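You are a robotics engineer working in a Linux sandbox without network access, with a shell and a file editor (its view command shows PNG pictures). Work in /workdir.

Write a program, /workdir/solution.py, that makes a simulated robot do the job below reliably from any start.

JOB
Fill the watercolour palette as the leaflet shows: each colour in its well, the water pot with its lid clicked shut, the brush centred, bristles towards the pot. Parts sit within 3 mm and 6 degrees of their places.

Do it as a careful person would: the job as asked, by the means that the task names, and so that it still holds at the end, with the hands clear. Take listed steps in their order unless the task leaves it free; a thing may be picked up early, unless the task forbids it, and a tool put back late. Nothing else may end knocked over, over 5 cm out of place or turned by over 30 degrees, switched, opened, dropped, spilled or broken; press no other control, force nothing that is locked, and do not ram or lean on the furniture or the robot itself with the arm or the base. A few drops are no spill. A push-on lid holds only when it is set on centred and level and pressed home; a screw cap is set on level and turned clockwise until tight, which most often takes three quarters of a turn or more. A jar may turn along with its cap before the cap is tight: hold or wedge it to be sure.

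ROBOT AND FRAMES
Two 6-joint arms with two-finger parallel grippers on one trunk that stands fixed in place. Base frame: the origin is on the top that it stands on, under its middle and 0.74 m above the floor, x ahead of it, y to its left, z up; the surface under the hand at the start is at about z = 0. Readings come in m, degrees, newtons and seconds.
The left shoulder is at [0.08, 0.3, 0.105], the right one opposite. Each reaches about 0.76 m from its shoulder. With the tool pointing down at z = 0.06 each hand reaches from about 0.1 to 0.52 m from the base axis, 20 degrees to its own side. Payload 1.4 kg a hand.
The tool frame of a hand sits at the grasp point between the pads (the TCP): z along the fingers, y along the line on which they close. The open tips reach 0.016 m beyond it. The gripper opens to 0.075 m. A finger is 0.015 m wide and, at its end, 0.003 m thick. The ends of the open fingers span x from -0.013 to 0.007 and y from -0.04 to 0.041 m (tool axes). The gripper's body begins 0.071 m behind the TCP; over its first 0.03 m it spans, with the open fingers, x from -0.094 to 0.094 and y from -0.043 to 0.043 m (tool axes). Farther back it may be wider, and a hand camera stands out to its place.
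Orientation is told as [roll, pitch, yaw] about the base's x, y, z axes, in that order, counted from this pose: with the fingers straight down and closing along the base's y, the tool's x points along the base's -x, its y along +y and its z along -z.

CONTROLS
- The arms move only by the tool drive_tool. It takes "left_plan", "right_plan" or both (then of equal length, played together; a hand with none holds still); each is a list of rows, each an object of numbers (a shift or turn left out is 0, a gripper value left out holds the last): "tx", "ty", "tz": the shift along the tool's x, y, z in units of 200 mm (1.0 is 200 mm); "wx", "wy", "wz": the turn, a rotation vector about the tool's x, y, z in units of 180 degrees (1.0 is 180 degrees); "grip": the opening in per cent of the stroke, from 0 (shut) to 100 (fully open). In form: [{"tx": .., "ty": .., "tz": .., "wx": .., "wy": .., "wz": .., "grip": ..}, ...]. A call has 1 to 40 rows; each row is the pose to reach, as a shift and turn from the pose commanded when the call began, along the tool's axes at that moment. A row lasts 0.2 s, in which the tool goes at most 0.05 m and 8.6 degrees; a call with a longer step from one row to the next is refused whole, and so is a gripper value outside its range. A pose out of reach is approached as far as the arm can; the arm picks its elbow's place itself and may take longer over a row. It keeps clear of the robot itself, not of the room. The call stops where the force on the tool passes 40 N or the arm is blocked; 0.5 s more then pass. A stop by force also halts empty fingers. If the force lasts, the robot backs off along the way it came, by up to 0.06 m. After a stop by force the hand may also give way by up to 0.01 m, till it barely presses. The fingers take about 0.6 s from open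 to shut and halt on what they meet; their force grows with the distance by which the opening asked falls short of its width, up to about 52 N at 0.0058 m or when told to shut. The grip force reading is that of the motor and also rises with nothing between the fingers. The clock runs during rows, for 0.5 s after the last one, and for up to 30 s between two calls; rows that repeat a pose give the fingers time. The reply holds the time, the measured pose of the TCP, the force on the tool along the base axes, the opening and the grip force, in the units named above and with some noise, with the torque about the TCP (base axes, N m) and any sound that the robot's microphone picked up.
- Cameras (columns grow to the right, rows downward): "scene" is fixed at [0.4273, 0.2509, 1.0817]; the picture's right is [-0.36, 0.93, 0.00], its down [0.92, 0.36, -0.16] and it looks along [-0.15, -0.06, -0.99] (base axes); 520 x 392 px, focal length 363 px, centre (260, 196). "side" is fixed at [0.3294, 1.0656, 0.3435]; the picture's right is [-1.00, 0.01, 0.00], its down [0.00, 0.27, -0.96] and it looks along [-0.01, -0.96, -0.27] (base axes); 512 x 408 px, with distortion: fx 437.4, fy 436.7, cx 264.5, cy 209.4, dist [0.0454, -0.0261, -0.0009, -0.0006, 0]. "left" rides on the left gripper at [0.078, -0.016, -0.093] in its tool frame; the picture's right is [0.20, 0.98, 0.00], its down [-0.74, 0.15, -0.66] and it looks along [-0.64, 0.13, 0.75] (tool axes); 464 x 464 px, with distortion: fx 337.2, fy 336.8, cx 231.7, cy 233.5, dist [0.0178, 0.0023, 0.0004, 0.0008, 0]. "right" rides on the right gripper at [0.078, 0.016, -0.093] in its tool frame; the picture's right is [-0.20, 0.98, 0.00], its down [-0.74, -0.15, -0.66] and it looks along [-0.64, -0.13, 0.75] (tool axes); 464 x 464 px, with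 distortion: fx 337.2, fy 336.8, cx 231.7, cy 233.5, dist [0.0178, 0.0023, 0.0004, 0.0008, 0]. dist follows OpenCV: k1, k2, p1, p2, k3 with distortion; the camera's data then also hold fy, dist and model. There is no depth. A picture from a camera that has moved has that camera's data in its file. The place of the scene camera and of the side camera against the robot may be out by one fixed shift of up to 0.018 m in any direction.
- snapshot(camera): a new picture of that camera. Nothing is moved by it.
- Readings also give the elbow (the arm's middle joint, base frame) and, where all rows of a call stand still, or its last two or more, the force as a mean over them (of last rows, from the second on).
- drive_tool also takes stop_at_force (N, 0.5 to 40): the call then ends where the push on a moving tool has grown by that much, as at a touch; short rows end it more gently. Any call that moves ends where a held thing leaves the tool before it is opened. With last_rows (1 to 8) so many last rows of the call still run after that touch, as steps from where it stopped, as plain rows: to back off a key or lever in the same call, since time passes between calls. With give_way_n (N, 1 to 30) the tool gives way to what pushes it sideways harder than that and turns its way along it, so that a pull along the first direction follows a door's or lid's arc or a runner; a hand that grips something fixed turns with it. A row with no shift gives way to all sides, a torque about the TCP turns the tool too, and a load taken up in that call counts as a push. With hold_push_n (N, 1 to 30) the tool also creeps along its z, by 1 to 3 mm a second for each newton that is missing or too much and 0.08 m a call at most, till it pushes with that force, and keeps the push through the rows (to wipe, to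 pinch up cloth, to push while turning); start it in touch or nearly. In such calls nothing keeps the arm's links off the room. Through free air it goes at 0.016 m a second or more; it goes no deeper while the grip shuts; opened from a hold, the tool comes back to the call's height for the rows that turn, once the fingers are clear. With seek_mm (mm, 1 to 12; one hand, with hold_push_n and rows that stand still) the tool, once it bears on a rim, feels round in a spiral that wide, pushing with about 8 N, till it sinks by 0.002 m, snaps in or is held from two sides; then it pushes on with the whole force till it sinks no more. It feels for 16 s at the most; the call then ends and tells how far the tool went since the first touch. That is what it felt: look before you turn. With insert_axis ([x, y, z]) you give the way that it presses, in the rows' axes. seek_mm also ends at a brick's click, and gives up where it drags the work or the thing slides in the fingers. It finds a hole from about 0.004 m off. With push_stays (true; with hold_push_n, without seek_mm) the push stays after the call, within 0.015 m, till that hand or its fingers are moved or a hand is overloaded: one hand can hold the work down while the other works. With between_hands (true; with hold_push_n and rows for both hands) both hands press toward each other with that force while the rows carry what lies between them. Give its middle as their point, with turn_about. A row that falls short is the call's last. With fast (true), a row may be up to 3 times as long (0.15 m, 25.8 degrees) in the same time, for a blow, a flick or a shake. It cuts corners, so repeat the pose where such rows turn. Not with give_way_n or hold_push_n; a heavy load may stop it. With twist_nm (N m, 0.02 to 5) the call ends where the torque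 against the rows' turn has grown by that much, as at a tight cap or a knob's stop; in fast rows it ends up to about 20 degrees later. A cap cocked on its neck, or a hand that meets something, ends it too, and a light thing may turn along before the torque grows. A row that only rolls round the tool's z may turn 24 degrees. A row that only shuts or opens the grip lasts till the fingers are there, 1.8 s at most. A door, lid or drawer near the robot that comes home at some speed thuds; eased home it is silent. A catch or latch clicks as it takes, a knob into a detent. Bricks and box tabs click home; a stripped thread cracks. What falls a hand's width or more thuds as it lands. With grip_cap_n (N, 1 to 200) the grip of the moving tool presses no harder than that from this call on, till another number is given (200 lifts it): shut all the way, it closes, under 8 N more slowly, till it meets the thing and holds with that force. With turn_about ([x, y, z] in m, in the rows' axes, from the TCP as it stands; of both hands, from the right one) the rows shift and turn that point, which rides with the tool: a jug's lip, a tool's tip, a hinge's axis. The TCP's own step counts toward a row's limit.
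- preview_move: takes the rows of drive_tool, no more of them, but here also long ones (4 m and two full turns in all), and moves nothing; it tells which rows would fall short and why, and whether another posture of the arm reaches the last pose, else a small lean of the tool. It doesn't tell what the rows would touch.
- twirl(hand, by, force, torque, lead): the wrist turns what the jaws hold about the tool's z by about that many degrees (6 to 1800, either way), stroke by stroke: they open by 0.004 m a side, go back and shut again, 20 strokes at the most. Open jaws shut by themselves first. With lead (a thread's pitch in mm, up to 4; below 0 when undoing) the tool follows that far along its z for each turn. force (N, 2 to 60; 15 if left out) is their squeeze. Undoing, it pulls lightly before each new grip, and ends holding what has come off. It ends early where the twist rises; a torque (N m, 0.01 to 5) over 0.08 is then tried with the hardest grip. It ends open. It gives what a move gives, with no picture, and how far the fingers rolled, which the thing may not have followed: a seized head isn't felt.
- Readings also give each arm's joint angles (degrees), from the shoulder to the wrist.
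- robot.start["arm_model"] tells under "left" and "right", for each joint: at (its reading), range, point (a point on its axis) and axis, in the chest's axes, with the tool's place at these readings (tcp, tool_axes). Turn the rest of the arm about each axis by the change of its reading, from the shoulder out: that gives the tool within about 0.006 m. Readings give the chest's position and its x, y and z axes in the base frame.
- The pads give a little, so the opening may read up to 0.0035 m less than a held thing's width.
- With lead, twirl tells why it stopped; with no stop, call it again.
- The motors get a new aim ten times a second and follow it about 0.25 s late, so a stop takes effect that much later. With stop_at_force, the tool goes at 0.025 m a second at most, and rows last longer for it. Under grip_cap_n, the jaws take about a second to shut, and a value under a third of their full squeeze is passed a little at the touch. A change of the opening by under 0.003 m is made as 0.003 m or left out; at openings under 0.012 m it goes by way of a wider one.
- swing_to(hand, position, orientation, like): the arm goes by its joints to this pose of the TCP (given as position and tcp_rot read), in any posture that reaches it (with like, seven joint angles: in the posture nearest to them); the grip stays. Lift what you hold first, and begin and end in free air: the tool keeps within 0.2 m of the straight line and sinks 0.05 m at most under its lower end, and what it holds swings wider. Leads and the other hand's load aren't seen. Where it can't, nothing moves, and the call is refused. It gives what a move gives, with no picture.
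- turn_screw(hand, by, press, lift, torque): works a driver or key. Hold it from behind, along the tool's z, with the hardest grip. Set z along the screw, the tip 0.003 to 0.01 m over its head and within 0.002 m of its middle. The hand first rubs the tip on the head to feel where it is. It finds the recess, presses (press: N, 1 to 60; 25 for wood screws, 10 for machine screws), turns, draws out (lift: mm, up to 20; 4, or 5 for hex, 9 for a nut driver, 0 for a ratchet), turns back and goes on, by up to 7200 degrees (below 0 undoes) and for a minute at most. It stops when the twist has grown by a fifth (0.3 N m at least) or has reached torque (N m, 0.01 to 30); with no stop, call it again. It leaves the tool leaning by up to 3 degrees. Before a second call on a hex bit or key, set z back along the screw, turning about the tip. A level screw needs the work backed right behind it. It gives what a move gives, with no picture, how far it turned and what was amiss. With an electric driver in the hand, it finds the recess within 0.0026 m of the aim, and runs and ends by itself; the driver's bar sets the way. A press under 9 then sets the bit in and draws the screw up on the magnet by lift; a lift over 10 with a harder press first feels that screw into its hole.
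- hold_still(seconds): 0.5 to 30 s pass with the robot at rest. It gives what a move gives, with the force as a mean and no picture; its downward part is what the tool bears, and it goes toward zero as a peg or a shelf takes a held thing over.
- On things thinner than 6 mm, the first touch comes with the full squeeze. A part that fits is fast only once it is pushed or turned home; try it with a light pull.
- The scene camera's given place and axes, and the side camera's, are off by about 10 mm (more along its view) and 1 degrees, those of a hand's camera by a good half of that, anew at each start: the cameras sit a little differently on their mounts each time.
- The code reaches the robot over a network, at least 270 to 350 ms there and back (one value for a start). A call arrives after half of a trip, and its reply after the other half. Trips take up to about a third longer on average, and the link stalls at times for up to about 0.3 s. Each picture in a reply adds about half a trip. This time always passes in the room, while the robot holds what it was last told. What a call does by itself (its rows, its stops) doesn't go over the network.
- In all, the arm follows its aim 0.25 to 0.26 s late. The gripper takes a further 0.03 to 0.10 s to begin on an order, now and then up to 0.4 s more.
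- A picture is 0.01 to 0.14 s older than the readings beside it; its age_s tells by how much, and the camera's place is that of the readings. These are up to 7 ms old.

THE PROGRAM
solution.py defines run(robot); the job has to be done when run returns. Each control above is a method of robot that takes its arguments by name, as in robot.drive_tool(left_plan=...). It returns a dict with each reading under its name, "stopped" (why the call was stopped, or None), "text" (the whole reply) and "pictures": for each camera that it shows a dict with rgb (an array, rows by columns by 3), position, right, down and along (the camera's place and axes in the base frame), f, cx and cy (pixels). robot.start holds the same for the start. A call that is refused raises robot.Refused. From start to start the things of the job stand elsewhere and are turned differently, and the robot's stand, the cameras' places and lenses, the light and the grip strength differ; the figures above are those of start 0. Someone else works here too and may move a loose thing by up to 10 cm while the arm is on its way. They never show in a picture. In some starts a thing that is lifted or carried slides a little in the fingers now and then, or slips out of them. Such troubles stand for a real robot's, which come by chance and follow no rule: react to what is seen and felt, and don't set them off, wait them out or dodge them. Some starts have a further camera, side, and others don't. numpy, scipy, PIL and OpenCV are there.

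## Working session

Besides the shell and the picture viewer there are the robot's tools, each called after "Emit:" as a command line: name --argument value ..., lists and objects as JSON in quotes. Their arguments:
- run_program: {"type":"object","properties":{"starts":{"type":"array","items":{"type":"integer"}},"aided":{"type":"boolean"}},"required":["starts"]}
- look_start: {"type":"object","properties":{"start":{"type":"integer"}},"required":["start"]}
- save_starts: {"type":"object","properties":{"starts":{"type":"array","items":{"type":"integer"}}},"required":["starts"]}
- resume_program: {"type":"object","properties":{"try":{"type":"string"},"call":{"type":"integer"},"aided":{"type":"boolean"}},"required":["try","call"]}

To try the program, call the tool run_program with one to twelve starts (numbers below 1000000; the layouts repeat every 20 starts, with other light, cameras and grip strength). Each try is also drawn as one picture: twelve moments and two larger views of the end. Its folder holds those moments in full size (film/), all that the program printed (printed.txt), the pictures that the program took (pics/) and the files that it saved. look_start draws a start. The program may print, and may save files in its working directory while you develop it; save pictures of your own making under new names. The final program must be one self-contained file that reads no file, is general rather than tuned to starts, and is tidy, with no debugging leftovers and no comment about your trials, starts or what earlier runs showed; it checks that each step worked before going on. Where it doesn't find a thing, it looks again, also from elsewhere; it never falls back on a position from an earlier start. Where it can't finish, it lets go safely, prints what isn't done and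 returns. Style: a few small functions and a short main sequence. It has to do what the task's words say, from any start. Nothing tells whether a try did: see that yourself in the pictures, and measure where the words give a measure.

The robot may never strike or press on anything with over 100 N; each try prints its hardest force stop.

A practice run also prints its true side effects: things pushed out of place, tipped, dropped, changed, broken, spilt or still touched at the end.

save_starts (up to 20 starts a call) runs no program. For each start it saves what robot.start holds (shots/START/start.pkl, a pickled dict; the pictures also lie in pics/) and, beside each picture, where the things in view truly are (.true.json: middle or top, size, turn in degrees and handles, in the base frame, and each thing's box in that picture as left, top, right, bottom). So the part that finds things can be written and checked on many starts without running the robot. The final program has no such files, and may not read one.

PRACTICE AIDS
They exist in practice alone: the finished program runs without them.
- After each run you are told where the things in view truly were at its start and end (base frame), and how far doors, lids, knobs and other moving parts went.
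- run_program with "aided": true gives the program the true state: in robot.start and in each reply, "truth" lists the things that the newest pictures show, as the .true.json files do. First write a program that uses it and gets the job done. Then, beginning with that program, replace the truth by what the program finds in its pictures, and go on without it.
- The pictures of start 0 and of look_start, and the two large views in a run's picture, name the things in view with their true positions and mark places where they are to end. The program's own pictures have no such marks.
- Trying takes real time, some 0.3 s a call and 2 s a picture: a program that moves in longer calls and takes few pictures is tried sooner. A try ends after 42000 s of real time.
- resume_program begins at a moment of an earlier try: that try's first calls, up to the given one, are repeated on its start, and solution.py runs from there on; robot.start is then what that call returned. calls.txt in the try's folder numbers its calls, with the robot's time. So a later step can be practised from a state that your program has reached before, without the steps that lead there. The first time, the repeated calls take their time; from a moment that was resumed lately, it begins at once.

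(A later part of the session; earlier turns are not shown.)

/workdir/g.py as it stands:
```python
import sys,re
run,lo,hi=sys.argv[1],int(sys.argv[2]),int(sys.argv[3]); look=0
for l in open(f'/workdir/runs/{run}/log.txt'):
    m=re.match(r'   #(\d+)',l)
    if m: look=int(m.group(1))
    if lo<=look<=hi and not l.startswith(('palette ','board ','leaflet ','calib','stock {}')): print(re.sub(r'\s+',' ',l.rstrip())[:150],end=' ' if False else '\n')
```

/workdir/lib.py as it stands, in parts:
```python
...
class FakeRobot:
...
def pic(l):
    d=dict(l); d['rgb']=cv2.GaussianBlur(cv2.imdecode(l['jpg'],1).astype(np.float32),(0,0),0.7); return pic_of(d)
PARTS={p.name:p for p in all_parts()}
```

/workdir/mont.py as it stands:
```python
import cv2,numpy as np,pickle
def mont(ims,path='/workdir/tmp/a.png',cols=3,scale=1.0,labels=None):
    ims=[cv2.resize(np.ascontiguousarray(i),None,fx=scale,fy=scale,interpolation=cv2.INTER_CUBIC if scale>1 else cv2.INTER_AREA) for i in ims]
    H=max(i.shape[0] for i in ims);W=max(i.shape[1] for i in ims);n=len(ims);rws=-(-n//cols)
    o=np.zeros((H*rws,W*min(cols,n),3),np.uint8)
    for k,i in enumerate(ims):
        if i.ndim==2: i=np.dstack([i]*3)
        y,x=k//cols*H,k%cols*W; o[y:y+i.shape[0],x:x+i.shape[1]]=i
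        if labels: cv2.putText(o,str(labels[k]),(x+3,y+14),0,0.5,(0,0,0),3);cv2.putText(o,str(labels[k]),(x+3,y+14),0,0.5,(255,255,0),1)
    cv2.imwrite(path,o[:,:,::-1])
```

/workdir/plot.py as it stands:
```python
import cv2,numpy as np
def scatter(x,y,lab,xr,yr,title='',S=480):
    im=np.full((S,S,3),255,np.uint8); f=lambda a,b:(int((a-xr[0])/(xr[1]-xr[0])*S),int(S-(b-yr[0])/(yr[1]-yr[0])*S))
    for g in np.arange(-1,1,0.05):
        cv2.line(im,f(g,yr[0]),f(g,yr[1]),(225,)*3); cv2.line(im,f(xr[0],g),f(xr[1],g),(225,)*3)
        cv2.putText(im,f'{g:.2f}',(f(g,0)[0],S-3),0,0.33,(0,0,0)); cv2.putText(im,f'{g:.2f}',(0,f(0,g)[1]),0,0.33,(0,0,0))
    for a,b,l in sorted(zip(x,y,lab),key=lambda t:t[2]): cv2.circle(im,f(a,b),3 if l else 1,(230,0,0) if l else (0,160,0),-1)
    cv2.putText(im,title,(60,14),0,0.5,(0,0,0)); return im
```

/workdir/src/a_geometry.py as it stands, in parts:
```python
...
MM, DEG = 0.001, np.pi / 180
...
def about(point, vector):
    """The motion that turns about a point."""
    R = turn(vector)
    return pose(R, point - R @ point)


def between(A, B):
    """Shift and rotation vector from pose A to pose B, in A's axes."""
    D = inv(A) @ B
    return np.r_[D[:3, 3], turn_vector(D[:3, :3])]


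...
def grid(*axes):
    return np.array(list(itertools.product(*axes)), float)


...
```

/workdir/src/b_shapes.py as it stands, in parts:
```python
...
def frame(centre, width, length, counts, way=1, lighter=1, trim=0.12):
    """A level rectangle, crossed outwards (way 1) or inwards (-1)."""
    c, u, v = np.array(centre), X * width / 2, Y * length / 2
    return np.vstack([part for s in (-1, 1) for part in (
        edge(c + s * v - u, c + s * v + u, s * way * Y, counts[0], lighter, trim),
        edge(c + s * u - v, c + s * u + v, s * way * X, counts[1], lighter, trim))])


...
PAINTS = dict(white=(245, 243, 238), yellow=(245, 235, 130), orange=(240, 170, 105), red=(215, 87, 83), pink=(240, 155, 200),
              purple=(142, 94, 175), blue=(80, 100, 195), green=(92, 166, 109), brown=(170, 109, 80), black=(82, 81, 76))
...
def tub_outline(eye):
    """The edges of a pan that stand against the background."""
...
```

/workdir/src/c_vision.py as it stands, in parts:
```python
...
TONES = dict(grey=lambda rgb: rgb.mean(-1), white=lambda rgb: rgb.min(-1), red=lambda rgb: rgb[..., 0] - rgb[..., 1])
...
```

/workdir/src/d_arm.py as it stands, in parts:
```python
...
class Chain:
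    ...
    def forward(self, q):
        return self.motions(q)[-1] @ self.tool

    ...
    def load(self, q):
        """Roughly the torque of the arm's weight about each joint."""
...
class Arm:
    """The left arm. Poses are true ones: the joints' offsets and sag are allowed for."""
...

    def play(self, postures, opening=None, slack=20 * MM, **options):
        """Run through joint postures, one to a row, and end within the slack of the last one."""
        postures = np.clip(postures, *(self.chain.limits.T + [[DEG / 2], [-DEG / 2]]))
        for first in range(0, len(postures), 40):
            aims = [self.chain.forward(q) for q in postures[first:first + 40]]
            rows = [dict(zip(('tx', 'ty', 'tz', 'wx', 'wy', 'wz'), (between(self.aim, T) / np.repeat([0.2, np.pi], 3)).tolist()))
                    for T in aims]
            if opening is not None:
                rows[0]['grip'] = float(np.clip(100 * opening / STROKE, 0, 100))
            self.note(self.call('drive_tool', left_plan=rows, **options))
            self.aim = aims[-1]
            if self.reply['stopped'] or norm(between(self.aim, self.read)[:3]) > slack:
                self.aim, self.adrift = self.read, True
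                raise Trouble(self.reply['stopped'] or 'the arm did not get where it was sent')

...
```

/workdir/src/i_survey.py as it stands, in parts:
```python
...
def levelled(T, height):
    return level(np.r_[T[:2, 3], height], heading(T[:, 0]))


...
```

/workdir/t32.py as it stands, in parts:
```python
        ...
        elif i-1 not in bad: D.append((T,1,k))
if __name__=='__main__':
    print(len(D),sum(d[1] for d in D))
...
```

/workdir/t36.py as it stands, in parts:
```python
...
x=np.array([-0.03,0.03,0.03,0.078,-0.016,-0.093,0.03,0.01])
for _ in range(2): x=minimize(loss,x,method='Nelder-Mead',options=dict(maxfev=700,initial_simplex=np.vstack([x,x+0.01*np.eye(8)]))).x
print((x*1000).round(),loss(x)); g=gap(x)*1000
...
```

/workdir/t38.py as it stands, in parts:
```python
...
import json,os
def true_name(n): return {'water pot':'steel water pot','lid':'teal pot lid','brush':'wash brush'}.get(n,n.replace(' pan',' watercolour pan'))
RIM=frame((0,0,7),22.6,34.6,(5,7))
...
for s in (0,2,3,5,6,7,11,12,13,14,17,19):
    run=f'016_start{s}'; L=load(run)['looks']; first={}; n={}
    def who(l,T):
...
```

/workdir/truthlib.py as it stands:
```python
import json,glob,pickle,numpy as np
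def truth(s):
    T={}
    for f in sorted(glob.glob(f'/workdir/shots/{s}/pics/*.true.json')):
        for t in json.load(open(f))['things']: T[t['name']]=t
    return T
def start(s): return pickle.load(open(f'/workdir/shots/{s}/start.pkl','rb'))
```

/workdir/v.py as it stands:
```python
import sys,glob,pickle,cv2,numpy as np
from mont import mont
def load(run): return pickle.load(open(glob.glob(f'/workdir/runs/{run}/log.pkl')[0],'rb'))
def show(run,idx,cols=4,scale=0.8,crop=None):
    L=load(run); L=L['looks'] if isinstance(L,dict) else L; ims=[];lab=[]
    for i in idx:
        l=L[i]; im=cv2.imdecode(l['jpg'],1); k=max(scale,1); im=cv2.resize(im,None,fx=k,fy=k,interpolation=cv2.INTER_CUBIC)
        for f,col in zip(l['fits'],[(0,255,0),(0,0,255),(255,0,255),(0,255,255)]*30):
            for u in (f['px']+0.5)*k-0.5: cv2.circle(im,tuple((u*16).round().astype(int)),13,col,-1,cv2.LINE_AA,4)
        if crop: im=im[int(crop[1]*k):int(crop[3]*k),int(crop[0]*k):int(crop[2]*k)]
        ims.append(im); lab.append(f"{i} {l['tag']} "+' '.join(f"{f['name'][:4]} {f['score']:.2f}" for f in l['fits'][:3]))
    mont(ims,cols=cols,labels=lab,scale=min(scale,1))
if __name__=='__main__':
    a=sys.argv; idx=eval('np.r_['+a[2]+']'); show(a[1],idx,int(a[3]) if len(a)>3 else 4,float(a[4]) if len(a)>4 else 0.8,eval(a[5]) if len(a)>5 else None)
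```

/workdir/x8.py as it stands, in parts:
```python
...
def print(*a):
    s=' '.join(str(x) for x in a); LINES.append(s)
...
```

```bash
cd /workdir && cat > t39.py <<'E'
from lib import *
D=pickle.load(open('tmp/col.pkl','rb')); np.set_printoptions(precision=0)
for tag in ('scene','survey','take'):
    for n in ('orange pan','brown pan'):
        d=[x for x in D if x['tag']==tag and x['name']==n]; seen=set(); o=[]
        for x in d:
            if tag=='take' and x['s'] in seen: continue
            seen.add(x['s']); o.append(f"{x['s']}:"+','.join(str(int(v)) for v in x['c'])+'/'+str(int(x['rim'].mean())))
        print(tag,n,' '.join(o[:22]))
from plot import scatter
ims=[]
for tags in (('scene',),('survey',),('take','insert','attempt','view')):
    d=[x for x in D if x['tag'] in tags and x['name'] in('orange pan','brown pan')]; lab=[x['name']=='brown pan' for x in d]
    ims.append(scatter([x['c'][2]/x['rim'][2] for x in d],[x['c'][0]/x['rim'][0] for x in d],lab,(0,1.1),(0.3,1.3),str(tags),420))
mont(ims,cols=3)
E
python3 t39.py
```

```text
scene orange pan 0:238,175,110/194 2:249,185,120/203 3:237,186,130/196 5:250,191,124/204 6:234,173,114/192 7:225,160,97/173 11:251,185,111/204 12:223,184,139/191 13:244,181,114/204 14:234,203,157/205 17:252,194,124/203 19:236,183,133/185
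scene brown pan 0:171,110,83/201 2:188,136,111/216 3:188,126,94/184 5:168,107,78/203 6:132,84,62/183 11:158,104,76/226 12:157,106,77/169 13:144,92,62/193 14:204,133,84/204 17:172,102,69/202 19:224,171,133/217
survey orange pan 0:243,203,165/217 2:238,176,112/222 2:254,200,138/246 3:254,245,210/251 5:254,209,129/248 6:224,171,117/224 6:252,187,121/234 7:252,189,133/224 11:232,171,106/225 12:254,213,171/237 12:239,209,188/216 13:232,182,129/214 14:220,200,173/226 17:242,153,88/222 19:237,191,140/218
survey brown pan 0:187,129,101/218 0:225,175,141/241 2:196,137,107/248 2:175,112,78/254 3:193,126,87/250 5:179,111,77/252 11:160,101,72/219 11:163,101,69/216 11:176,111,76/246 11:145,88,58/225 11:194,135,108/248 12:210,135,94/238 12:196,126,88/242 13:146,98,69/233 13:128,82,57/238 13:175,132,108/210 14:174,139,100/191 14:198,126,69/216 14:189,137,87/197 17:163,94,61/242 17:171,101,70/250 19:191,125,77/213
take orange pan 0:254,197,140/228 2:254,195,134/246 3:240,203,158/231 5:254,183,93/251 6:227,136,69/237 11:253,195,139/244 12:254,208,164/239 13:212,133,69/212 14:211,193,168/211 17:250,180,118/226 19:233,181,122/228
take brown pan 0:194,120,83/243 2:162,103,70/254 3:196,143,112/246 5:164,100,68/249 6:141,100,80/238 11:151,94,66/226 12:179,136,114/219 13:130,85,61/239 14:194,123,66/226 17:170,110,85/236
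```

View /workdir/tmp/a.png

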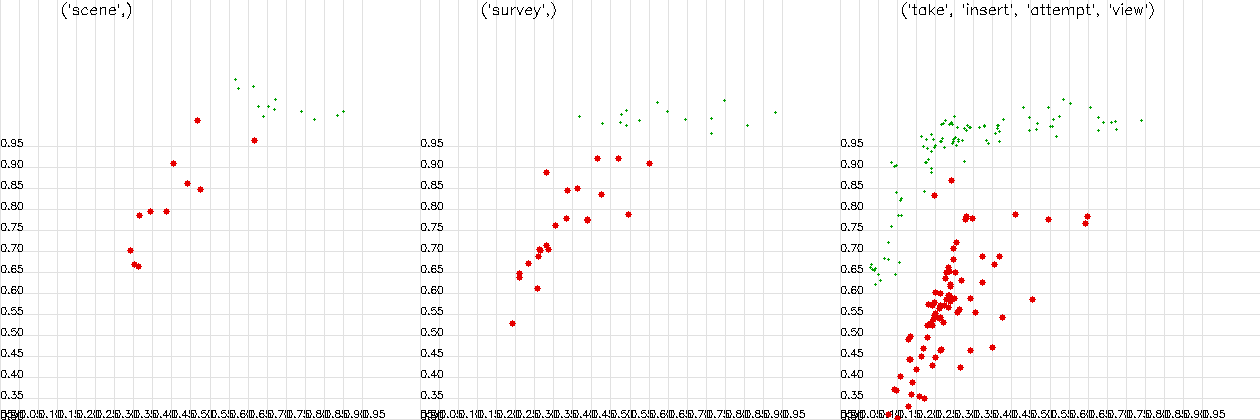

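```bash
cd /workdir && cat > t40.py <<'E'
from lib import *
D=pickle.load(open('tmp/col.pkl','rb')); np.set_printoptions(precision=2)
names=[f'{c} pan' for c in PAINTS]
def old(x,n):
    t=np.array(PAINTS[n[:-4]]); e,g,s=x['c']-t,0.35*(255-t),0.15*t
    return np.sqrt(e@np.linalg.solve(100*AXES+np.outer(g,g)+np.outer(s,s),e))
def feat(x,k=0.12): return 255*x['c']/x['rim']*(1-k*np.clip(x['d'],0,1))
use=[x for x in D if x['tag'] in('survey','scene')]
T={n:np.median([feat(x) for x in use if x['name']==n],0).round() for n in names}; print({n:tuple(int(v) for v in T[n]) for n in names})
def new(x,n,a=8,b=0.3,c=0.07):
    t=T[n]; e,g,s=feat(x)-t,b*(255-t),c*t
    return np.sqrt(e@np.linalg.solve(a*a*AXES+np.outer(g,g)+np.outer(s,s),e))
def evaluate(f,label):
    M=[]
    for s in sorted({x['s'] for x in D}):
        S={n:[x for x in D if x['s']==s and x['name']==n and x['tag']=='survey'] for n in names}
        C={n:[x for x in D if x['s']==s and x['name']==n and x['tag']=='scene'] for n in names}
        for a,b in itertools.combinations(names,2):
            if not(S[a] and S[b] and C[a] and C[b]): continue
            m=lambda x,p,q:f(x,q)-f(x,p)
            M.append((round(min(m(x,a,b) for x in S[a])+min(m(x,b,a) for x in S[b])+m(C[a][0],a,b)+m(C[b][0],b,a),1),s,a[:3],b[:3]))
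    own={t:np.percentile([f(x,x['name']) for x in D if x['tag']==t],[50,95,100]).round(1).tolist() for t in('survey','scene','take','insert','attempt')}
    print(label,[(float(m[0]),)+m[1:] for m in sorted(M)[:6]],own)
evaluate(old,'old')
for a,b,c in ((8,0.3,0.07),(8,0.3,0.1),(10,0.3,0.05),(10,0.35,0.1),(12,0.3,0.07)): evaluate(lambda x,n:new(x,n,a,b,c),(a,b,c))
E
python3 t40.py
```

```text
{'white pan': (249, 248, 249), 'yellow pan': (249, 246, 161), 'orange pan': (249, 211, 158), 'red pan': (228, 96, 93), 'pink pan': (243, 183, 221), 'purple pan': (174, 121, 213), 'blue pan': (93, 119, 224), 'green pan': (106, 190, 136), 'brown pan': (189, 125, 89), 'black pan': (92, 92, 90)}
old [(0.0, 14, 'ora', 'bro'), (2.9, 19, 'ora', 'bro'), (3.1, 12, 'ora', 'bro'), (4.6, 3, 'ora', 'bro'), (5.6, 0, 'ora', 'bro'), (7.1, 0, 'yel', 'ora')] {'survey': [0.7, 1.8, 2.3], 'scene': [0.6, 1.4, 3.1], 'take': [1.0, 2.3, 3.4], 'insert': [2.6, 3.6, 4.0], 'attempt': [0.8, 1.8, 2.2]}
(8, 0.3, 0.07) [(2.5, 14, 'ora', 'bro'), (3.1, 0, 'yel', 'ora'), (4.6, 5, 'yel', 'ora'), (4.7, 0, 'whi', 'yel'), (5.5, 12, 'yel', 'ora'), (6.3, 19, 'ora', 'bro')] {'survey': [0.8, 2.3, 3.4], 'scene': [1.0, 2.3, 6.9], 'take': [1.6, 4.5, 5.8], 'insert': [5.0, 6.8, 8.1], 'attempt': [2.0, 3.8, 5.0]}
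(8, 0.3, 0.1) [(2.1, 14, 'ora', 'bro'), (3.2, 0, 'yel', 'ora'), (4.5, 5, 'yel', 'ora'), (5.0, 0, 'whi', 'yel'), (5.4, 19, 'ora', 'bro'), (5.5, 12, 'yel', 'ora')] {'survey': [0.8, 2.1, 2.7], 'scene': [0.8, 2.1, 6.9], 'take': [1.4, 4.0, 5.8], 'insert': [4.1, 5.8, 6.2], 'attempt': [1.6, 3.8, 4.9]}
(10, 0.3, 0.05) [(2.3, 0, 'yel', 'ora'), (3.3, 14, 'ora', 'bro'), (3.6, 0, 'whi', 'yel'), (3.7, 5, 'yel', 'ora'), (4.3, 12, 'yel', 'ora'), (5.5, 19, 'whi', 'pin')] {'survey': [0.8, 2.4, 3.6], 'scene': [1.1, 2.4, 6.2], 'take': [1.7, 4.8, 5.6], 'insert': [5.4, 7.6, 9.1], 'attempt': [2.0, 3.9, 4.5]}
(10, 0.35, 0.1) [(2.0, 14, 'ora', 'bro'), (2.5, 0, 'yel', 'ora'), (3.6, 5, 'yel', 'ora'), (3.9, 0, 'whi', 'yel'), (4.4, 12, 'yel', 'ora'), (4.8, 19, 'ora', 'bro')] {'survey': [0.7, 1.9, 2.5], 'scene': [0.8, 1.9, 5.7], 'take': [1.2, 3.5, 4.7], 'insert': [3.8, 5.2, 5.9], 'attempt': [1.5, 3.2, 4.1]}
(12, 0.3, 0.07) [(1.9, 0, 'yel', 'ora'), (2.8, 14, 'ora', 'bro'), (2.9, 5, 'yel', 'ora'), (3.4, 0, 'whi', 'yel'), (3.5, 12, 'yel', 'ora'), (4.6, 3, 'yel', 'ora')] {'survey': [0.7, 2.0, 2.8], 'scene': [0.9, 2.1, 5.8], 'take': [1.4, 3.9, 4.6], 'insert': [4.3, 6.1, 7.1], 'attempt': [1.7, 3.4, 4.1]}
```

```bash
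cd /workdir && cat > t41.py <<'E'
from lib import *
from scipy.optimize import minimize
D=pickle.load(open('tmp/col.pkl','rb')); np.set_printoptions(precision=2)
names=[f'{c} pan' for c in PAINTS]
SH,GL=grid(np.geomspace(0.12,2.5,24),np.linspace(0,1,21)**2).T
C=np.array([x['c'] for x in D]); W=np.array([x['rim'] for x in D]); d=np.array([x['d'] for x in D]); who=np.array([names.index(x['name']) for x in D]); tag=np.array([x['tag'] for x in D]); st=np.array([x['s'] for x in D])
def cost(idx,tint,P):
    sig,sd_lo,sd_hi,gl,k,cast=P
    w=W[idx]*cast+(1-cast)*W[idx].mean(1,keepdims=True); w=w*(1+k*d[idx,None])
    lit=(SH[:,None]*(tint/255)**2.2+GL[:,None])**(1/2.2)
    e=np.minimum(lit[None]*w[:,None],255)-C[idx,None]
    return np.sqrt(((e**2).sum(2)/sig**2+(np.log(SH)/np.where(SH<1,sd_lo,sd_hi))**2+GL/gl).min(1))
def fit(P):
    T=[]
    for i,n in enumerate(names):
        idx=np.where((who==i)&(tag!='insert'))[0]; t0=np.percentile(255*C[idx]/W[idx],40,axis=0)
        T.append(minimize(lambda t:cost(idx,np.abs(t),P).mean(),t0,method='Nelder-Mead',options=dict(maxfev=120,xatol=1,fatol=0.01)).x.round())
    return np.abs(T)
def evaluate(P,T):
    M=np.array([cost(np.arange(len(D)),t,P) for t in T]).T; own=M[np.arange(len(D)),who]; O=M.copy(); O[np.arange(len(D)),who]=99; marg=O.min(1)-own
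    print(P)
    for t in('scene','survey','take','insert','attempt','view'):
        m=tag==t; j=np.where(m)[0][np.argsort(marg[m])[:4]]
        print('  ',t,m.sum(),'own',np.percentile(own[m],[50,95,100]).round(1),'worst',[f"{marg[i]:.1f} {st[i]}:{D[i]['i']} {names[who[i]][:3]}>{names[O[i].argmin()][:3]}" for i in j])
    R=[]
    for s in set(st):
        for a,b in itertools.combinations(range(10),2):
            g=lambda p,q,t:(M[:,q]-M[:,p])[(st==s)&(who==p)&(tag==t)]
            v=[g(a,b,'survey'),g(b,a,'survey'),g(a,b,'scene'),g(b,a,'scene')]
            if all(len(x) for x in v): R.append((round(float(sum(x.min() for x in v)),1),int(s),names[a][:3],names[b][:3]))
    print('   pairs',sorted(R)[:5])
if __name__=='__main__':
  for P in ((8,0.7,0.35,0.08,0.1,1),(8,0.7,0.35,0.08,0.1,0),(8,0.45,0.3,0.1,0.15,0.5)):
    T=fit(P); print(T.astype(int).tolist()); evaluate(P,T)
E
time python3 t41.py
```

```text
[[256, 258, 260], [275, 263, 63], [276, 163, 76], [220, 67, 65], [259, 141, 210], [132, 80, 174], [70, 96, 211], [83, 163, 108], [163, 104, 70], [72, 71, 70]]
(8, 0.7, 0.35, 0.08, 0.1, 1)
   scene 119 own [1.7 3.4 7.1] worst ['-4.7 3:-1 bla>whi', '-3.4 0:-1 red>whi', '-2.7 3:-1 blu>whi', '-2.0 12:-1 pin>whi']
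   survey 186 own [1.1 2.9 3.7] worst ['-1.4 12:12 ora>whi', '-1.2 0:8 yel>whi', '-1.0 14:9 bro>ora', '-0.6 19:10 pin>whi']
   take 313 own [1.1 2.5 3.2] worst ['-1.8 2:150 bla>whi', '-1.7 14:41 bro>ora', '-1.7 14:40 bro>ora', '-1.2 2:149 bla>whi']
   insert 256 own [1.8 3.5 4.4] worst ['-0.4 19:47 ora>red', '-0.3 2:146 bro>bla', '-0.3 0:92 pin>red', '-0.3 19:48 ora>red']
   attempt 109 own [0.7 1.4 2. ] worst ['0.9 17:33 yel>ora', '1.1 5:115 bro>ora', '1.3 14:48 bro>ora', '1.7 3:111 bro>ora']
   view 240 own [0.8 1.4 2.4] worst ['0.3 3:205 yel>ora', '0.4 5:154 bro>ora', '0.4 5:159 bro>ora', '0.7 5:163 bro>ora']
   pairs [(-1.8, 14, 'ora', 'bro'), (-0.6, 12, 'ora', 'bro'), (-0.0, 0, 'yel', 'ora'), (0.1, 19, 'yel', 'ora'), (0.3, 3, 'ora', 'bro')]
[[260, 259, 257], [287, 268, 59], [299, 169, 77], [235, 69, 65], [269, 139, 205], [133, 79, 174], [70, 96, 215], [83, 166, 106], [168, 104, 69], [74, 72, 69]]
(8, 0.7, 0.35, 0.08, 0.1, 0)
   scene 119 own [1.5 2.9 7.1] worst ['-5.0 3:-1 bla>whi', '-1.3 0:-1 red>ora', '-0.7 3:-1 blu>pur', '-0.4 14:-1 bro>ora']
   survey 186 own [1.2 2.8 3.5] worst ['-0.7 14:9 bro>ora', '-0.6 14:11 ora>bro', '-0.5 14:10 bro>ora', '-0.4 19:14 bro>ora']
   take 313 own [1.2 2.5 3.5] worst ['-1.6 2:150 bla>whi', '-1.1 14:41 bro>ora', '-1.0 2:149 bla>whi', '-0.7 19:111 bla>whi']
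   insert 256 own [1.9 3.5 4.5] worst ['-1.0 19:64 pin>red', '-0.7 0:92 pin>red', '-0.4 19:47 ora>red', '-0.3 0:91 pin>red']
   attempt 109 own [0.8 1.7 2.6] worst ['1.0 17:33 yel>ora', '1.5 5:115 bro>ora', '1.6 17:92 bro>ora', '1.6 14:48 bro>ora']
   view 240 own [0.8 1.8 2.6] worst ['0.3 3:205 yel>ora', '0.7 5:154 bro>ora', '0.8 5:159 bro>ora', '1.0 13:215 ora>bro']
   pairs [(-1.6, 14, 'ora', 'bro'), (0.2, 12, 'ora', 'bro'), (1.3, 19, 'ora', 'bro'), (2.4, 3, 'ora', 'bro'), (3.1, 0, 'yel', 'ora')]
[[255, 256, 257], [277, 264, 60], [271, 159, 70], [218, 64, 61], [261, 137, 205], [132, 79, 173], [69, 95, 212], [81, 161, 105], [165, 104, 70], [65, 64, 63]]
(8, 0.45, 0.3, 0.1, 0.15, 0.5)
   scene 119 own [1.4 3.  6. ] worst ['-4.5 3:-1 bla>whi', '-1.0 0:-1 red>bro', '-0.7 3:-1 blu>pur', '-0.7 0:-1 yel>ora']
   survey 186 own [1.2 2.7 3.6] worst ['-1.2 14:9 bro>ora', '-0.8 14:11 ora>bro', '-0.7 14:10 bro>ora', '-0.7 12:12 ora>bro']
   take 313 own [1.2 2.5 3.4] worst ['-1.4 2:150 bla>whi', '-1.2 14:41 bro>ora', '-1.1 14:40 bro>ora', '-0.6 14:111 ora>bro']
   insert 256 own [2.4 4.  4.8] worst ['-1.5 13:87 pur>bla', '-1.4 13:86 pur>bla', '-0.9 13:102 gre>bla', '-0.9 19:64 pin>red']
   attempt 109 own [0.8 1.6 2.2] worst ['1.5 17:33 yel>ora', '1.9 14:48 bro>red', '1.9 5:115 bro>ora', '2.1 11:113 bro>red']
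   view 240 own [0.9 1.5 2.3] worst ['0.5 3:205 yel>ora', '0.8 5:154 bro>ora', '0.9 5:159 bro>ora', '1.3 13:215 ora>bro']
   pairs [(-2.1, 14, 'ora', 'bro'), (-0.2, 12, 'ora', 'bro'), (1.1, 19, 'ora', 'bro'), (1.7, 0, 'yel', 'ora'), (2.2, 3, 'ora', 'bro')]
real	0m3.515s
user	0m3.477s
sys	0m0.164s
```

```bash
cd /workdir && cat > t42.py <<'E'
from lib import *
D=pickle.load(open('tmp/col.pkl','rb')); np.set_printoptions(precision=2)
names=[f'{c} pan' for c in PAINTS]
C=np.array([x['c'] for x in D]); W=np.array([x['rim'] for x in D]); d=np.array([x['d'] for x in D]); who=np.array([names.index(x['name']) for x in D]); tag=np.array([x['tag'] for x in D]); st=np.array([x['s'] for x in D])
def run(a,b,c,k,pw,cast,tags,verbose=False):
    w=W*cast+(1-cast)*W.mean(1,keepdims=True); F=C*(235/(w*(1+k*d[:,None])))**pw
    T=np.array([np.median(F[(who==i)&np.isin(tag,tags)],0).round() for i in range(10)]); M=[]
    for t in T:
        g,s=b*(250-t),c*t; S=inv(a*a*AXES+np.outer(g,g)+np.outer(s,s)); M.append(np.sqrt(np.einsum('ni,ij,nj->n',F-t,S,F-t)))
    M=np.array(M).T; own=M[np.arange(len(D)),who]; O=M.copy(); O[np.arange(len(D)),who]=99; marg=O.min(1)-own
    R=[]
    for s in set(st):
        for p,q in itertools.combinations(range(10),2):
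            g=lambda p,q,t:(M[:,q]-M[:,p])[(st==s)&(who==p)&(tag==t)]
            v=[g(p,q,'survey'),g(q,p,'survey'),g(p,q,'scene'),g(q,p,'scene')]
            if all(len(x) for x in v): R.append((round(float(sum(x.min() for x in v)),1),int(s),names[p][:3],names[q][:3]))
    R.sort(); A=np.sort(marg[tag=='attempt'])
    if verbose:
        print(T.astype(int).tolist(),R[:5])
        for t in('scene','survey','take','insert','attempt','view'):
            m=tag==t; j=np.where(m)[0][np.argsort(marg[m])[:4]]
            print('  ',t,m.sum(),'own',np.percentile(own[m],[50,95,100]).round(1),'worst',[f"{marg[i]:.1f} {st[i]}:{D[i]['i']} {names[who[i]][:3]}>{names[O[i].argmin()][:3]}" for i in j])
    return np.mean([r[0] for r in R[:3]]),A[:3].mean(),np.percentile(own[tag=='survey'],95)
res=[]
for P in itertools.product((10,),(0.3,0.45),(0.05,0.1),(0.12,0.2),(0.6,1),(0,0.5),(('survey','scene'),('survey','scene','take','attempt'),('take','attempt','view'))):
    res.append((run(*P),P))
res.sort(key=lambda r:-min(r[0][0]/2.5,r[0][1]))
for r in res[:8]: print(np.round(r[0],2),r[1])
run(*res[0][1],verbose=True)
print('old'); run(10,0.35,0.15,0,0,0,('survey','scene'),True)
E
time python3 t42.py
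```

```text
[3.77 1.56 2.53] (10, 0.3, 0.05, 0.2, 1, 0, ('survey', 'scene', 'take', 'attempt'))
[3.87 1.5  1.85] (10, 0.3, 0.1, 0.2, 1, 0, ('survey', 'scene'))
[4.13 1.47 1.77] (10, 0.3, 0.1, 0.2, 0.6, 0, ('survey', 'scene'))
[3.6  1.51 2.08] (10, 0.3, 0.1, 0.12, 0.6, 0, ('survey', 'scene', 'take', 'attempt'))
[3.47 1.47 1.73] (10, 0.3, 0.1, 0.2, 0.6, 0.5, ('survey', 'scene'))
[3.43 1.61 2.06] (10, 0.3, 0.1, 0.12, 1, 0, ('survey', 'scene', 'take', 'attempt'))
[3.4  1.56 2.06] (10, 0.3, 0.1, 0.2, 0.6, 0, ('survey', 'scene', 'take', 'attempt'))
[4.13 1.31 2.51] (10, 0.3, 0.05, 0.12, 1, 0, ('survey', 'scene', 'take', 'attempt'))
[[231, 233, 230], [232, 226, 111], [234, 173, 114], [212, 77, 72], [226, 128, 186], [138, 94, 169], [65, 85, 188], [87, 154, 105], [155, 99, 70], [67, 63, 62]] [(-0.5, 14, 'ora', 'bro'), (5.9, 0, 'yel', 'ora'), (5.9, 5, 'yel', 'ora'), (6.1, 0, 'whi', 'yel'), (6.1, 12, 'ora', 'bro')]
   scene 119 own [1.2 3.3 4.6] worst ['-2.6 0:-1 red>ora', '-1.2 17:-1 whi>bla', '-0.9 19:-1 whi>bla', '-0.9 5:-1 whi>bla']
   survey 186 own [0.9 2.5 4. ] worst ['-2.4 14:10 bro>ora', '-1.9 14:9 bro>ora', '-0.9 19:14 bro>ora', '-0.7 14:8 bro>ora']
   take 313 own [1.2 2.9 5.1] worst ['-2.6 13:67 red>bro', '-2.1 13:68 red>bro', '-0.8 14:40 bro>ora', '-0.6 13:98 gre>bla']
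   insert 256 own [3.9 6.2 8.3] worst ['-4.7 13:63 ora>bro', '-4.4 11:50 ora>bro', '-4.2 13:64 ora>bro', '-4.2 13:87 pur>bla']
   attempt 109 own [0.9 2.1 2.7] worst ['1.2 11:60 red>bro', '1.7 7:24 whi>ora', '1.8 19:32 whi>ora', '2.0 14:31 whi>blu']
   view 240 own [1.  2.1 2.9] worst ['1.1 19:216 pin>red', '1.2 12:140 whi>ora', '1.7 19:215 whi>ora', '1.7 19:182 pur>bla']
old
[[254, 252, 248], [254, 244, 131], [240, 186, 130], [229, 85, 84], [238, 163, 204], [154, 106, 188], [78, 103, 208], [96, 171, 118], [176, 112, 78], [76, 75, 72]] [(2.1, 14, 'ora', 'bro'), (4.0, 12, 'ora', 'bro'), (4.0, 19, 'ora', 'bro'), (5.1, 0, 'ora', 'bro'), (6.0, 3, 'ora', 'bro')]
   scene 119 own [0.6 1.4 3.3] worst ['-2.1 0:-1 red>ora', '-1.6 3:-1 blu>pur', '-0.6 19:-1 bro>ora', '0.3 14:-1 bro>ora']
   survey 186 own [0.7 1.6 2.1] worst ['-0.4 0:13 bro>ora', '-0.2 3:12 ora>yel', '-0.1 0:8 yel>whi', '0.1 14:9 bro>ora']
   take 313 own [1.1 2.6 3.6] worst ['-1.8 6:55 ora>bro', '-1.5 13:61 ora>bro', '-0.8 19:44 ora>bro', '-0.7 6:103 gre>bla']
   insert 256 own [2.9 3.8 4.2] worst ['-2.6 19:47 ora>bro', '-2.6 7:48 ora>bro', '-2.6 19:48 ora>bro', '-2.6 19:46 ora>bro']
   attempt 109 own [1.  2.2 3. ] worst ['0.1 0:65 ora>bro', '0.1 11:52 ora>bro', '0.4 14:31 whi>bla', '0.9 19:32 whi>ora']
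   view 240 own [1.  2.3 2.6] worst ['-0.4 14:388 ora>bro', '-0.2 0:266 ora>bro', '-0.1 11:291 ora>bro', '0.0 14:221 ora>bro']
real	0m3.004s
user	0m3.125s
sys	0m0.031s
```

```bash
cd /workdir && sed -i 's/^res=\[\]/if __name__!="__main__": raise SystemExit\nres=[]/' t42.py && python3 - <<'E'
src=open('t42.py').read().split('if __name__!=')[0]; exec(src)
for P in ((10,0.3,0.1,0.2,0.6,0,('survey','scene')),(10,0.3,0.1,0.15,0.5,0,('survey','scene'))): print(run(*P,verbose=True))
sat=1-W.min(1)/W.max(1)
for t in('scene','survey','take','insert','attempt','view'): print(t,np.percentile(sat[tag==t],[50,95,100]))
E
python3 g.py 016_start2 44 56 | cut -c1-120; grep -n "^stock" runs/016_start2/log.txt | head -20 | cut -c1-60; python3 v.py 016_start2 46:54 4 0.7
```

```text
[[235, 235, 235], [235, 228, 126], [239, 182, 122], [220, 83, 80], [230, 154, 200], [152, 102, 193], [79, 102, 210], [95, 169, 117], [172, 116, 79], [79, 78, 76]] [(1.7, 14, 'ora', 'bro'), (5.1, 12, 'ora', 'bro'), (5.6, 19, 'ora', 'bro'), (6.6, 0, 'yel', 'ora'), (6.7, 3, 'ora', 'bro')]
   scene 119 own [0.7 1.6 3.5] worst ['-2.4 0:-1 red>ora', '-1.6 3:-1 blu>pur', '-0.9 3:-1 bla>whi', '0.6 14:-1 ora>bro']
   survey 186 own [0.7 1.8 2.3] worst ['-0.2 14:10 bro>ora', '-0.2 3:12 ora>yel', '-0.2 14:9 bro>ora', '-0.0 0:13 bro>ora']
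   take 313 own [1.3 3.1 4.1] worst ['-1.0 6:103 gre>bla', '-0.8 2:150 bla>whi', '-0.8 7:87 gre>bla', '-0.7 13:98 gre>bla']
   insert 256 own [3.5 4.8 5.8] worst ['-3.7 13:87 pur>bla', '-3.5 13:86 pur>bla', '-3.2 11:49 ora>bro', '-3.2 13:63 ora>bro']
   attempt 109 own [1.2 2.6 3.1] worst ['1.4 11:52 ora>bro', '1.5 0:65 ora>bro', '1.5 11:113 bro>bla', '1.5 19:32 whi>ora']
   view 240 own [1.1 2.6 3.4] worst ['0.4 19:216 pin>red', '0.8 14:388 ora>bro', '1.0 0:266 ora>bro', '1.0 19:182 pur>bla']
(np.float64(4.133333333333333), np.float64(1.4651801300093765), np.float64(1.7652622427009719))
[[239, 238, 238], [240, 234, 129], [242, 188, 124], [226, 85, 81], [236, 156, 204], [155, 104, 193], [80, 103, 213], [96, 172, 119], [173, 117, 80], [81, 80, 78]] [(2.2, 14, 'ora', 'bro'), (5.7, 12, 'ora', 'bro'), (5.7, 19, 'ora', 'bro'), (6.6, 0, 'yel', 'ora'), (7.2, 0, 'ora', 'bro')]
   scene 119 own [0.7 1.5 3.5] worst ['-2.4 0:-1 red>ora', '-1.6 3:-1 blu>pur', '-0.7 3:-1 bla>bro', '0.3 19:-1 bro>ora']
   survey 186 own [0.7 1.8 2.3] worst ['-0.1 3:12 ora>yel', '-0.0 0:8 yel>whi', '0.0 0:13 bro>ora', '0.1 14:10 bro>ora']
   take 313 own [1.4 3.2 4.4] worst ['-1.2 6:103 gre>bla', '-1.1 6:55 ora>bro', '-1.0 7:87 gre>bla', '-1.0 13:61 ora>bro']
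   insert 256 own [3.7 5.  5.8] worst ['-3.7 13:87 pur>bla', '-3.5 11:49 ora>bro', '-3.5 13:86 pur>bla', '-3.5 11:50 ora>bro']
   attempt 109 own [1.3 2.7 3.5] worst ['1.0 11:52 ora>bro', '1.0 0:65 ora>red', '1.4 11:113 bro>bla', '1.4 11:60 red>bro']
   view 240 own [1.1 2.7 3.4] worst ['0.3 14:388 ora>bro', '0.4 19:216 pin>red', '0.5 0:266 ora>bro', '0.7 14:308 ora>bro']
(np.float64(4.533333333333334), np.float64(1.1409239991944327), np.float64(1.8166322122259508))
scene [0.12 0.31 0.44]
survey [0.05 0.15 0.23]
take [0.04 0.11 0.19]
insert [0.06 0.15 0.21]
attempt [0.04 0.13 0.18]
view [0.03 0.11 0.16]
 #44 sees orange pan 0.69 [ 0.2 -0.3 -0.4 -0.1 -0. 0. ]
 mismatch 1.5
 #45 check_held orange pan 0.67 [ 0.9 0.5 -0.2 0.8 0.1 0.1]
way in 3.4
 STOPPED drive_tool stopped in row 12 (left hand): the held thing left the tool; the commanded pose is now the measured 
attempt: stopped in row 12 (left hand): the held thing left the tool; the commanded pose is now the measured one
stock {'orange pan': 8.3}
take orange pan 8.7
 #55 sees orange pan 0.48 [ 3. -3.3 3.4 1.8 -16.6 1.4] in palette [9.2 1.7 8.6]
 mismatch 1.4
attempt: the orange pan lies otherwise than it seemed
take orange pan 6.3
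 #56 sees orange pan 0.52 [ 3.7 6.3 -8. -4.3 11.8 -0.8] in palette [ 4.6 -4.2 0.8]
 mismatch 1.0
attempt: the orange pan lies otherwise than it seemed
take orange pan 20.6
15:stock {'white pan': 3.6, 'yellow pan': 5.2, 'orange pan':
76:stock {'orange pan': 8.3}
84:stock {}
92:stock {}
104:stock {'orange pan': 8.6}
118:stock {'orange pan': 8.5}
126:stock {}
134:stock {}
146:stock {'orange pan': 8.1}
154:stock {}
370:stock {'orange pan': 8.7}
391:stock {}
414:stock {}
433:stock {}
445:stock {}
453:stock {}
461:stock {}
469:stock {}
494:stock {}
545:stock {'orange pan': 8.0}
```

View /workdir/tmp/a.png

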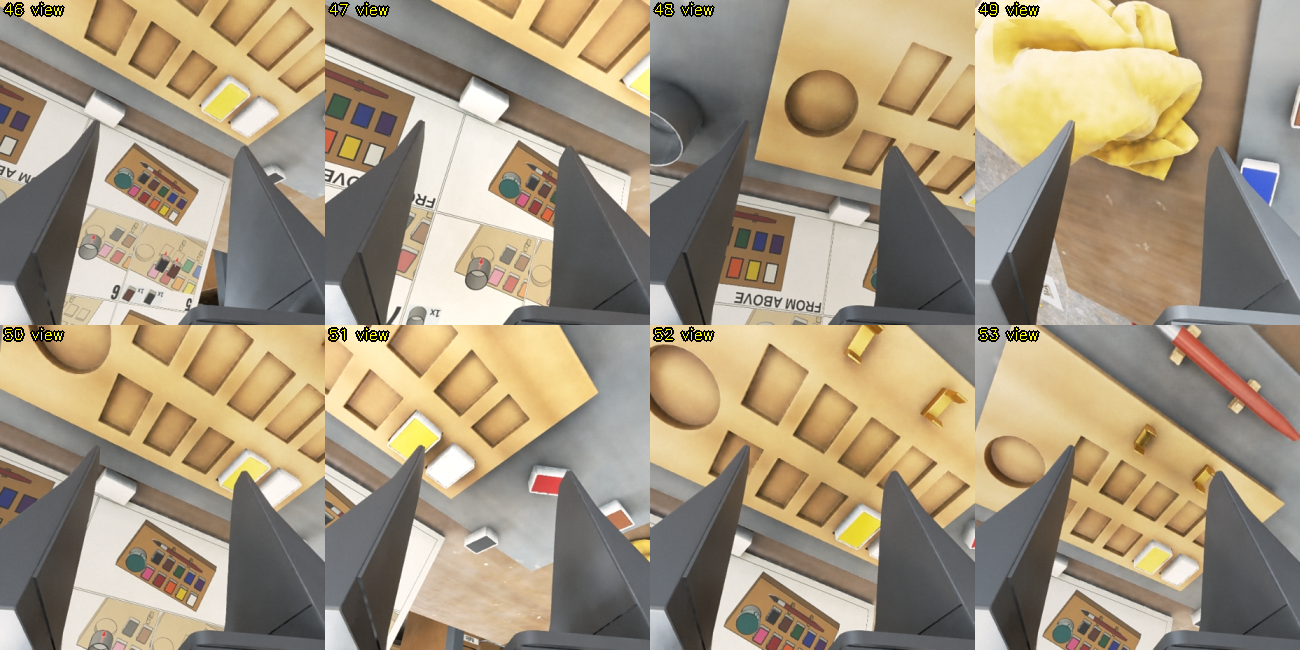

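```bash
cd /workdir && cat > t43.py <<'E'
from lib import *
def true_name(n): return {'water pot':'steel water pot','lid':'teal pot lid','brush':'wash brush'}.get(n,n.replace(' pan',' watercolour pan'))
np.set_printoptions(precision=0)
for s,look,name in ((2,46,'orange pan'),(5,23,'white pan'),(12,72,'blue pan')):
    L=load(f'016_start{s}'); arm=Arm(FakeRobot(s))
    name=L['looks'][look-1]['fits'][0]['name']
    for m in L['moves']:
        if m['look']==look:
            print(s,name,m['tag'],len(m['postures']),[tuple(int(v) for v in arm.chain.forward(q)[:3,3]*1000) for q in m['postures']],'stopped at',arm.chain.forward(m['q1'])[:3,3]*1000,m['opening']); break
    for i in (look-1,look,look+1):
        t=L['looks'][i]['truth'][true_name(name)]; print('   ',t['centre'],t['tilt'])
E
python3 t43.py; grep -h "left the tool" runs/016_start{2,5,12}/calls.txt | head; grep -h "SOUND" runs/016_start{2,5,12}/log.txt
```

```text
2 orange pan travel 13 [(263, -61, 83), (264, -61, 103), (287, -45, 102), (309, -28, 101), (330, -9, 99), (350, 10, 98), (368, 31, 97), (384, 54, 96), (399, 77, 95), (412, 102, 94), (424, 127, 92), (433, 153, 91), (433, 153, 91)] stopped at [426. 135.  91.] 0.0
    [0.267, -0.058, 0.035] 0
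    [0.47, 0.064, 0.007] 180
    [0.47, 0.064, 0.007] 180
5 white pan travel 13 [(228, 56, 73), (251, 60, 74), (275, 65, 76), (299, 73, 77), (323, 82, 78), (346, 94, 80), (369, 107, 81), (391, 123, 82), (412, 140, 84), (433, 160, 86), (452, 181, 87), (471, 204, 89), (471, 204, 89)] stopped at [473. 204.  90.] 0.0
    [0.223, 0.044, 0.034] 0
    [0.426, 0.146, 0.033] 11
    [0.426, 0.146, 0.033] 11
12 purple pan settle 18 [(433, 239, 89), (434, 238, 83), (435, 238, 77), (435, 237, 71), (436, 237, 65), (437, 235, 65), (437, 235, 65), (435, 239, 66), (435, 239, 66), (437, 235, 65), (437, 235, 65), (435, 238, 66), (435, 238, 66), (436, 236, 65), (436, 236, 65), (436, 238, 66), (436, 238, 66), (436, 237, 65)] stopped at [435. 237.  63.] 0.0
    [0.433, 0.241, 0.074] 7
    [0.436, 0.238, 0.033] 10
    [0.436, 0.238, 0.033] 10
   SOUND snap 1206.0
   SOUND snap 957.8
   SOUND snap 805.4
```

```bash
cd /workdir && cat > t44.py <<'E'
from lib import *
import lib
B=PARTS['brush']; W=PARTS['white pan']; res={}; wr={}
tones=dict(old=TONES['red'],chroma=lambda c:400*(c[...,0]-c[...,1])/(c[...,0]+c[...,1]+40))
def wout(w,l,z):
    fr=frame((0,0,z),w,l,(6,9))
    return lambda eye: np.vstack([tub_outline(eye),fr])
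wv=dict(old=lambda eye:tub_outline(eye),a=wout(21.3,33.3,6.7),b=wout(21.9,33.9,6.9),c=wout(22.3,34.3,7))
for s in (0,2,3,5,6,7,11,12,13,14,17,19):
    L=load(f'016_start{s}')['looks']; n=0
    for i,l in enumerate(L):
        for f in l['fits']:
            if f['name']=='brush' and n<30:
                n+=1; p=pic(l)
                for k,t in tones.items():
                    TONES['red']=t; T,sc=p.fit(B,f['T'],(3,3,2,4,4,4)); res.setdefault((l['tag'],k),[]).append((sc,norm(between(f['T'],T)[:3])*1000))
            if f['name']=='white pan' and l['tag'] in('take','view','attempt') and l['opening']>0.029 and l['truth']['white watercolour pan']['tilt']==0 and i<250 and f['T'][2,2]>0.9:
                p=pic(l); T0=levelled(f['T'],f['T'][2,3])
                for k,o in wv.items():
                    W.outline=o; e=[]
                    for v in (5*X,5*Y,-5*X,-5*Y):
                        T,sc=p.fit(W,about(T0[:3,3],v*DEG)@T0,(3,3,2,4,4,4)); e.append((sc,np.degrees(np.arccos(T[2,2]))))
                    wr.setdefault((l['tag'],k),[]).append(np.mean(e,0))
for k,v in sorted(res.items()): v=np.array(v); print(k,len(v),np.percentile(v[:,0],[0,10,50]),np.percentile(v[:,1],[50,90]))
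for k,v in sorted(wr.items()): v=np.array(v); print(k,len(v),np.percentile(v[:,0],[0,10,50]),np.percentile(v[:,1],[50,90,100]))
E
python3 t44.py
```

```text
('insert', 'chroma') 77 [0.58 0.64 0.7 ] [0.7  1.73]
('insert', 'old') 77 [0.53 0.66 0.75] [0.14 0.34]
('take', 'chroma') 203 [0.34 0.44 0.61] [0.85 3.48]
('take', 'old') 203 [0.33 0.41 0.64] [0.13 1.2 ]
('view', 'chroma') 18 [0.55 0.55 0.6 ] [0.57 1.66]
('view', 'old') 18 [0.55 0.59 0.72] [0.14 0.86]
('attempt', 'a') 12 [0.4  0.41 0.57] [ 7.26 10.75 11.88]
('attempt', 'b') 12 [0.41 0.41 0.56] [ 7.21 10.22 11.03]
('attempt', 'c') 12 [0.4  0.41 0.53] [ 6.51  9.54 10.69]
('attempt', 'old') 12 [0.55 0.62 0.77] [ 8.71 11.93 15.91]
('take', 'a') 41 [0.53 0.58 0.63] [2.17 3.4  5.35]
('take', 'b') 41 [0.52 0.58 0.67] [1.29 2.48 5.12]
('take', 'c') 41 [0.49 0.53 0.62] [1.44 2.35 3.98]
('take', 'old') 41 [0.7  0.74 0.79] [ 2.41  4.33 11.61]
('view', 'a') 18 [0.29 0.33 0.48] [ 6.42  9.17 10.5 ]
('view', 'b') 18 [0.29 0.32 0.47] [5.73 8.29 9.13]
('view', 'c') 18 [0.29 0.32 0.44] [5.07 7.94 8.89]
('view', 'old') 18 [0.48 0.53 0.66] [ 4.44  8.66 11.49]
```

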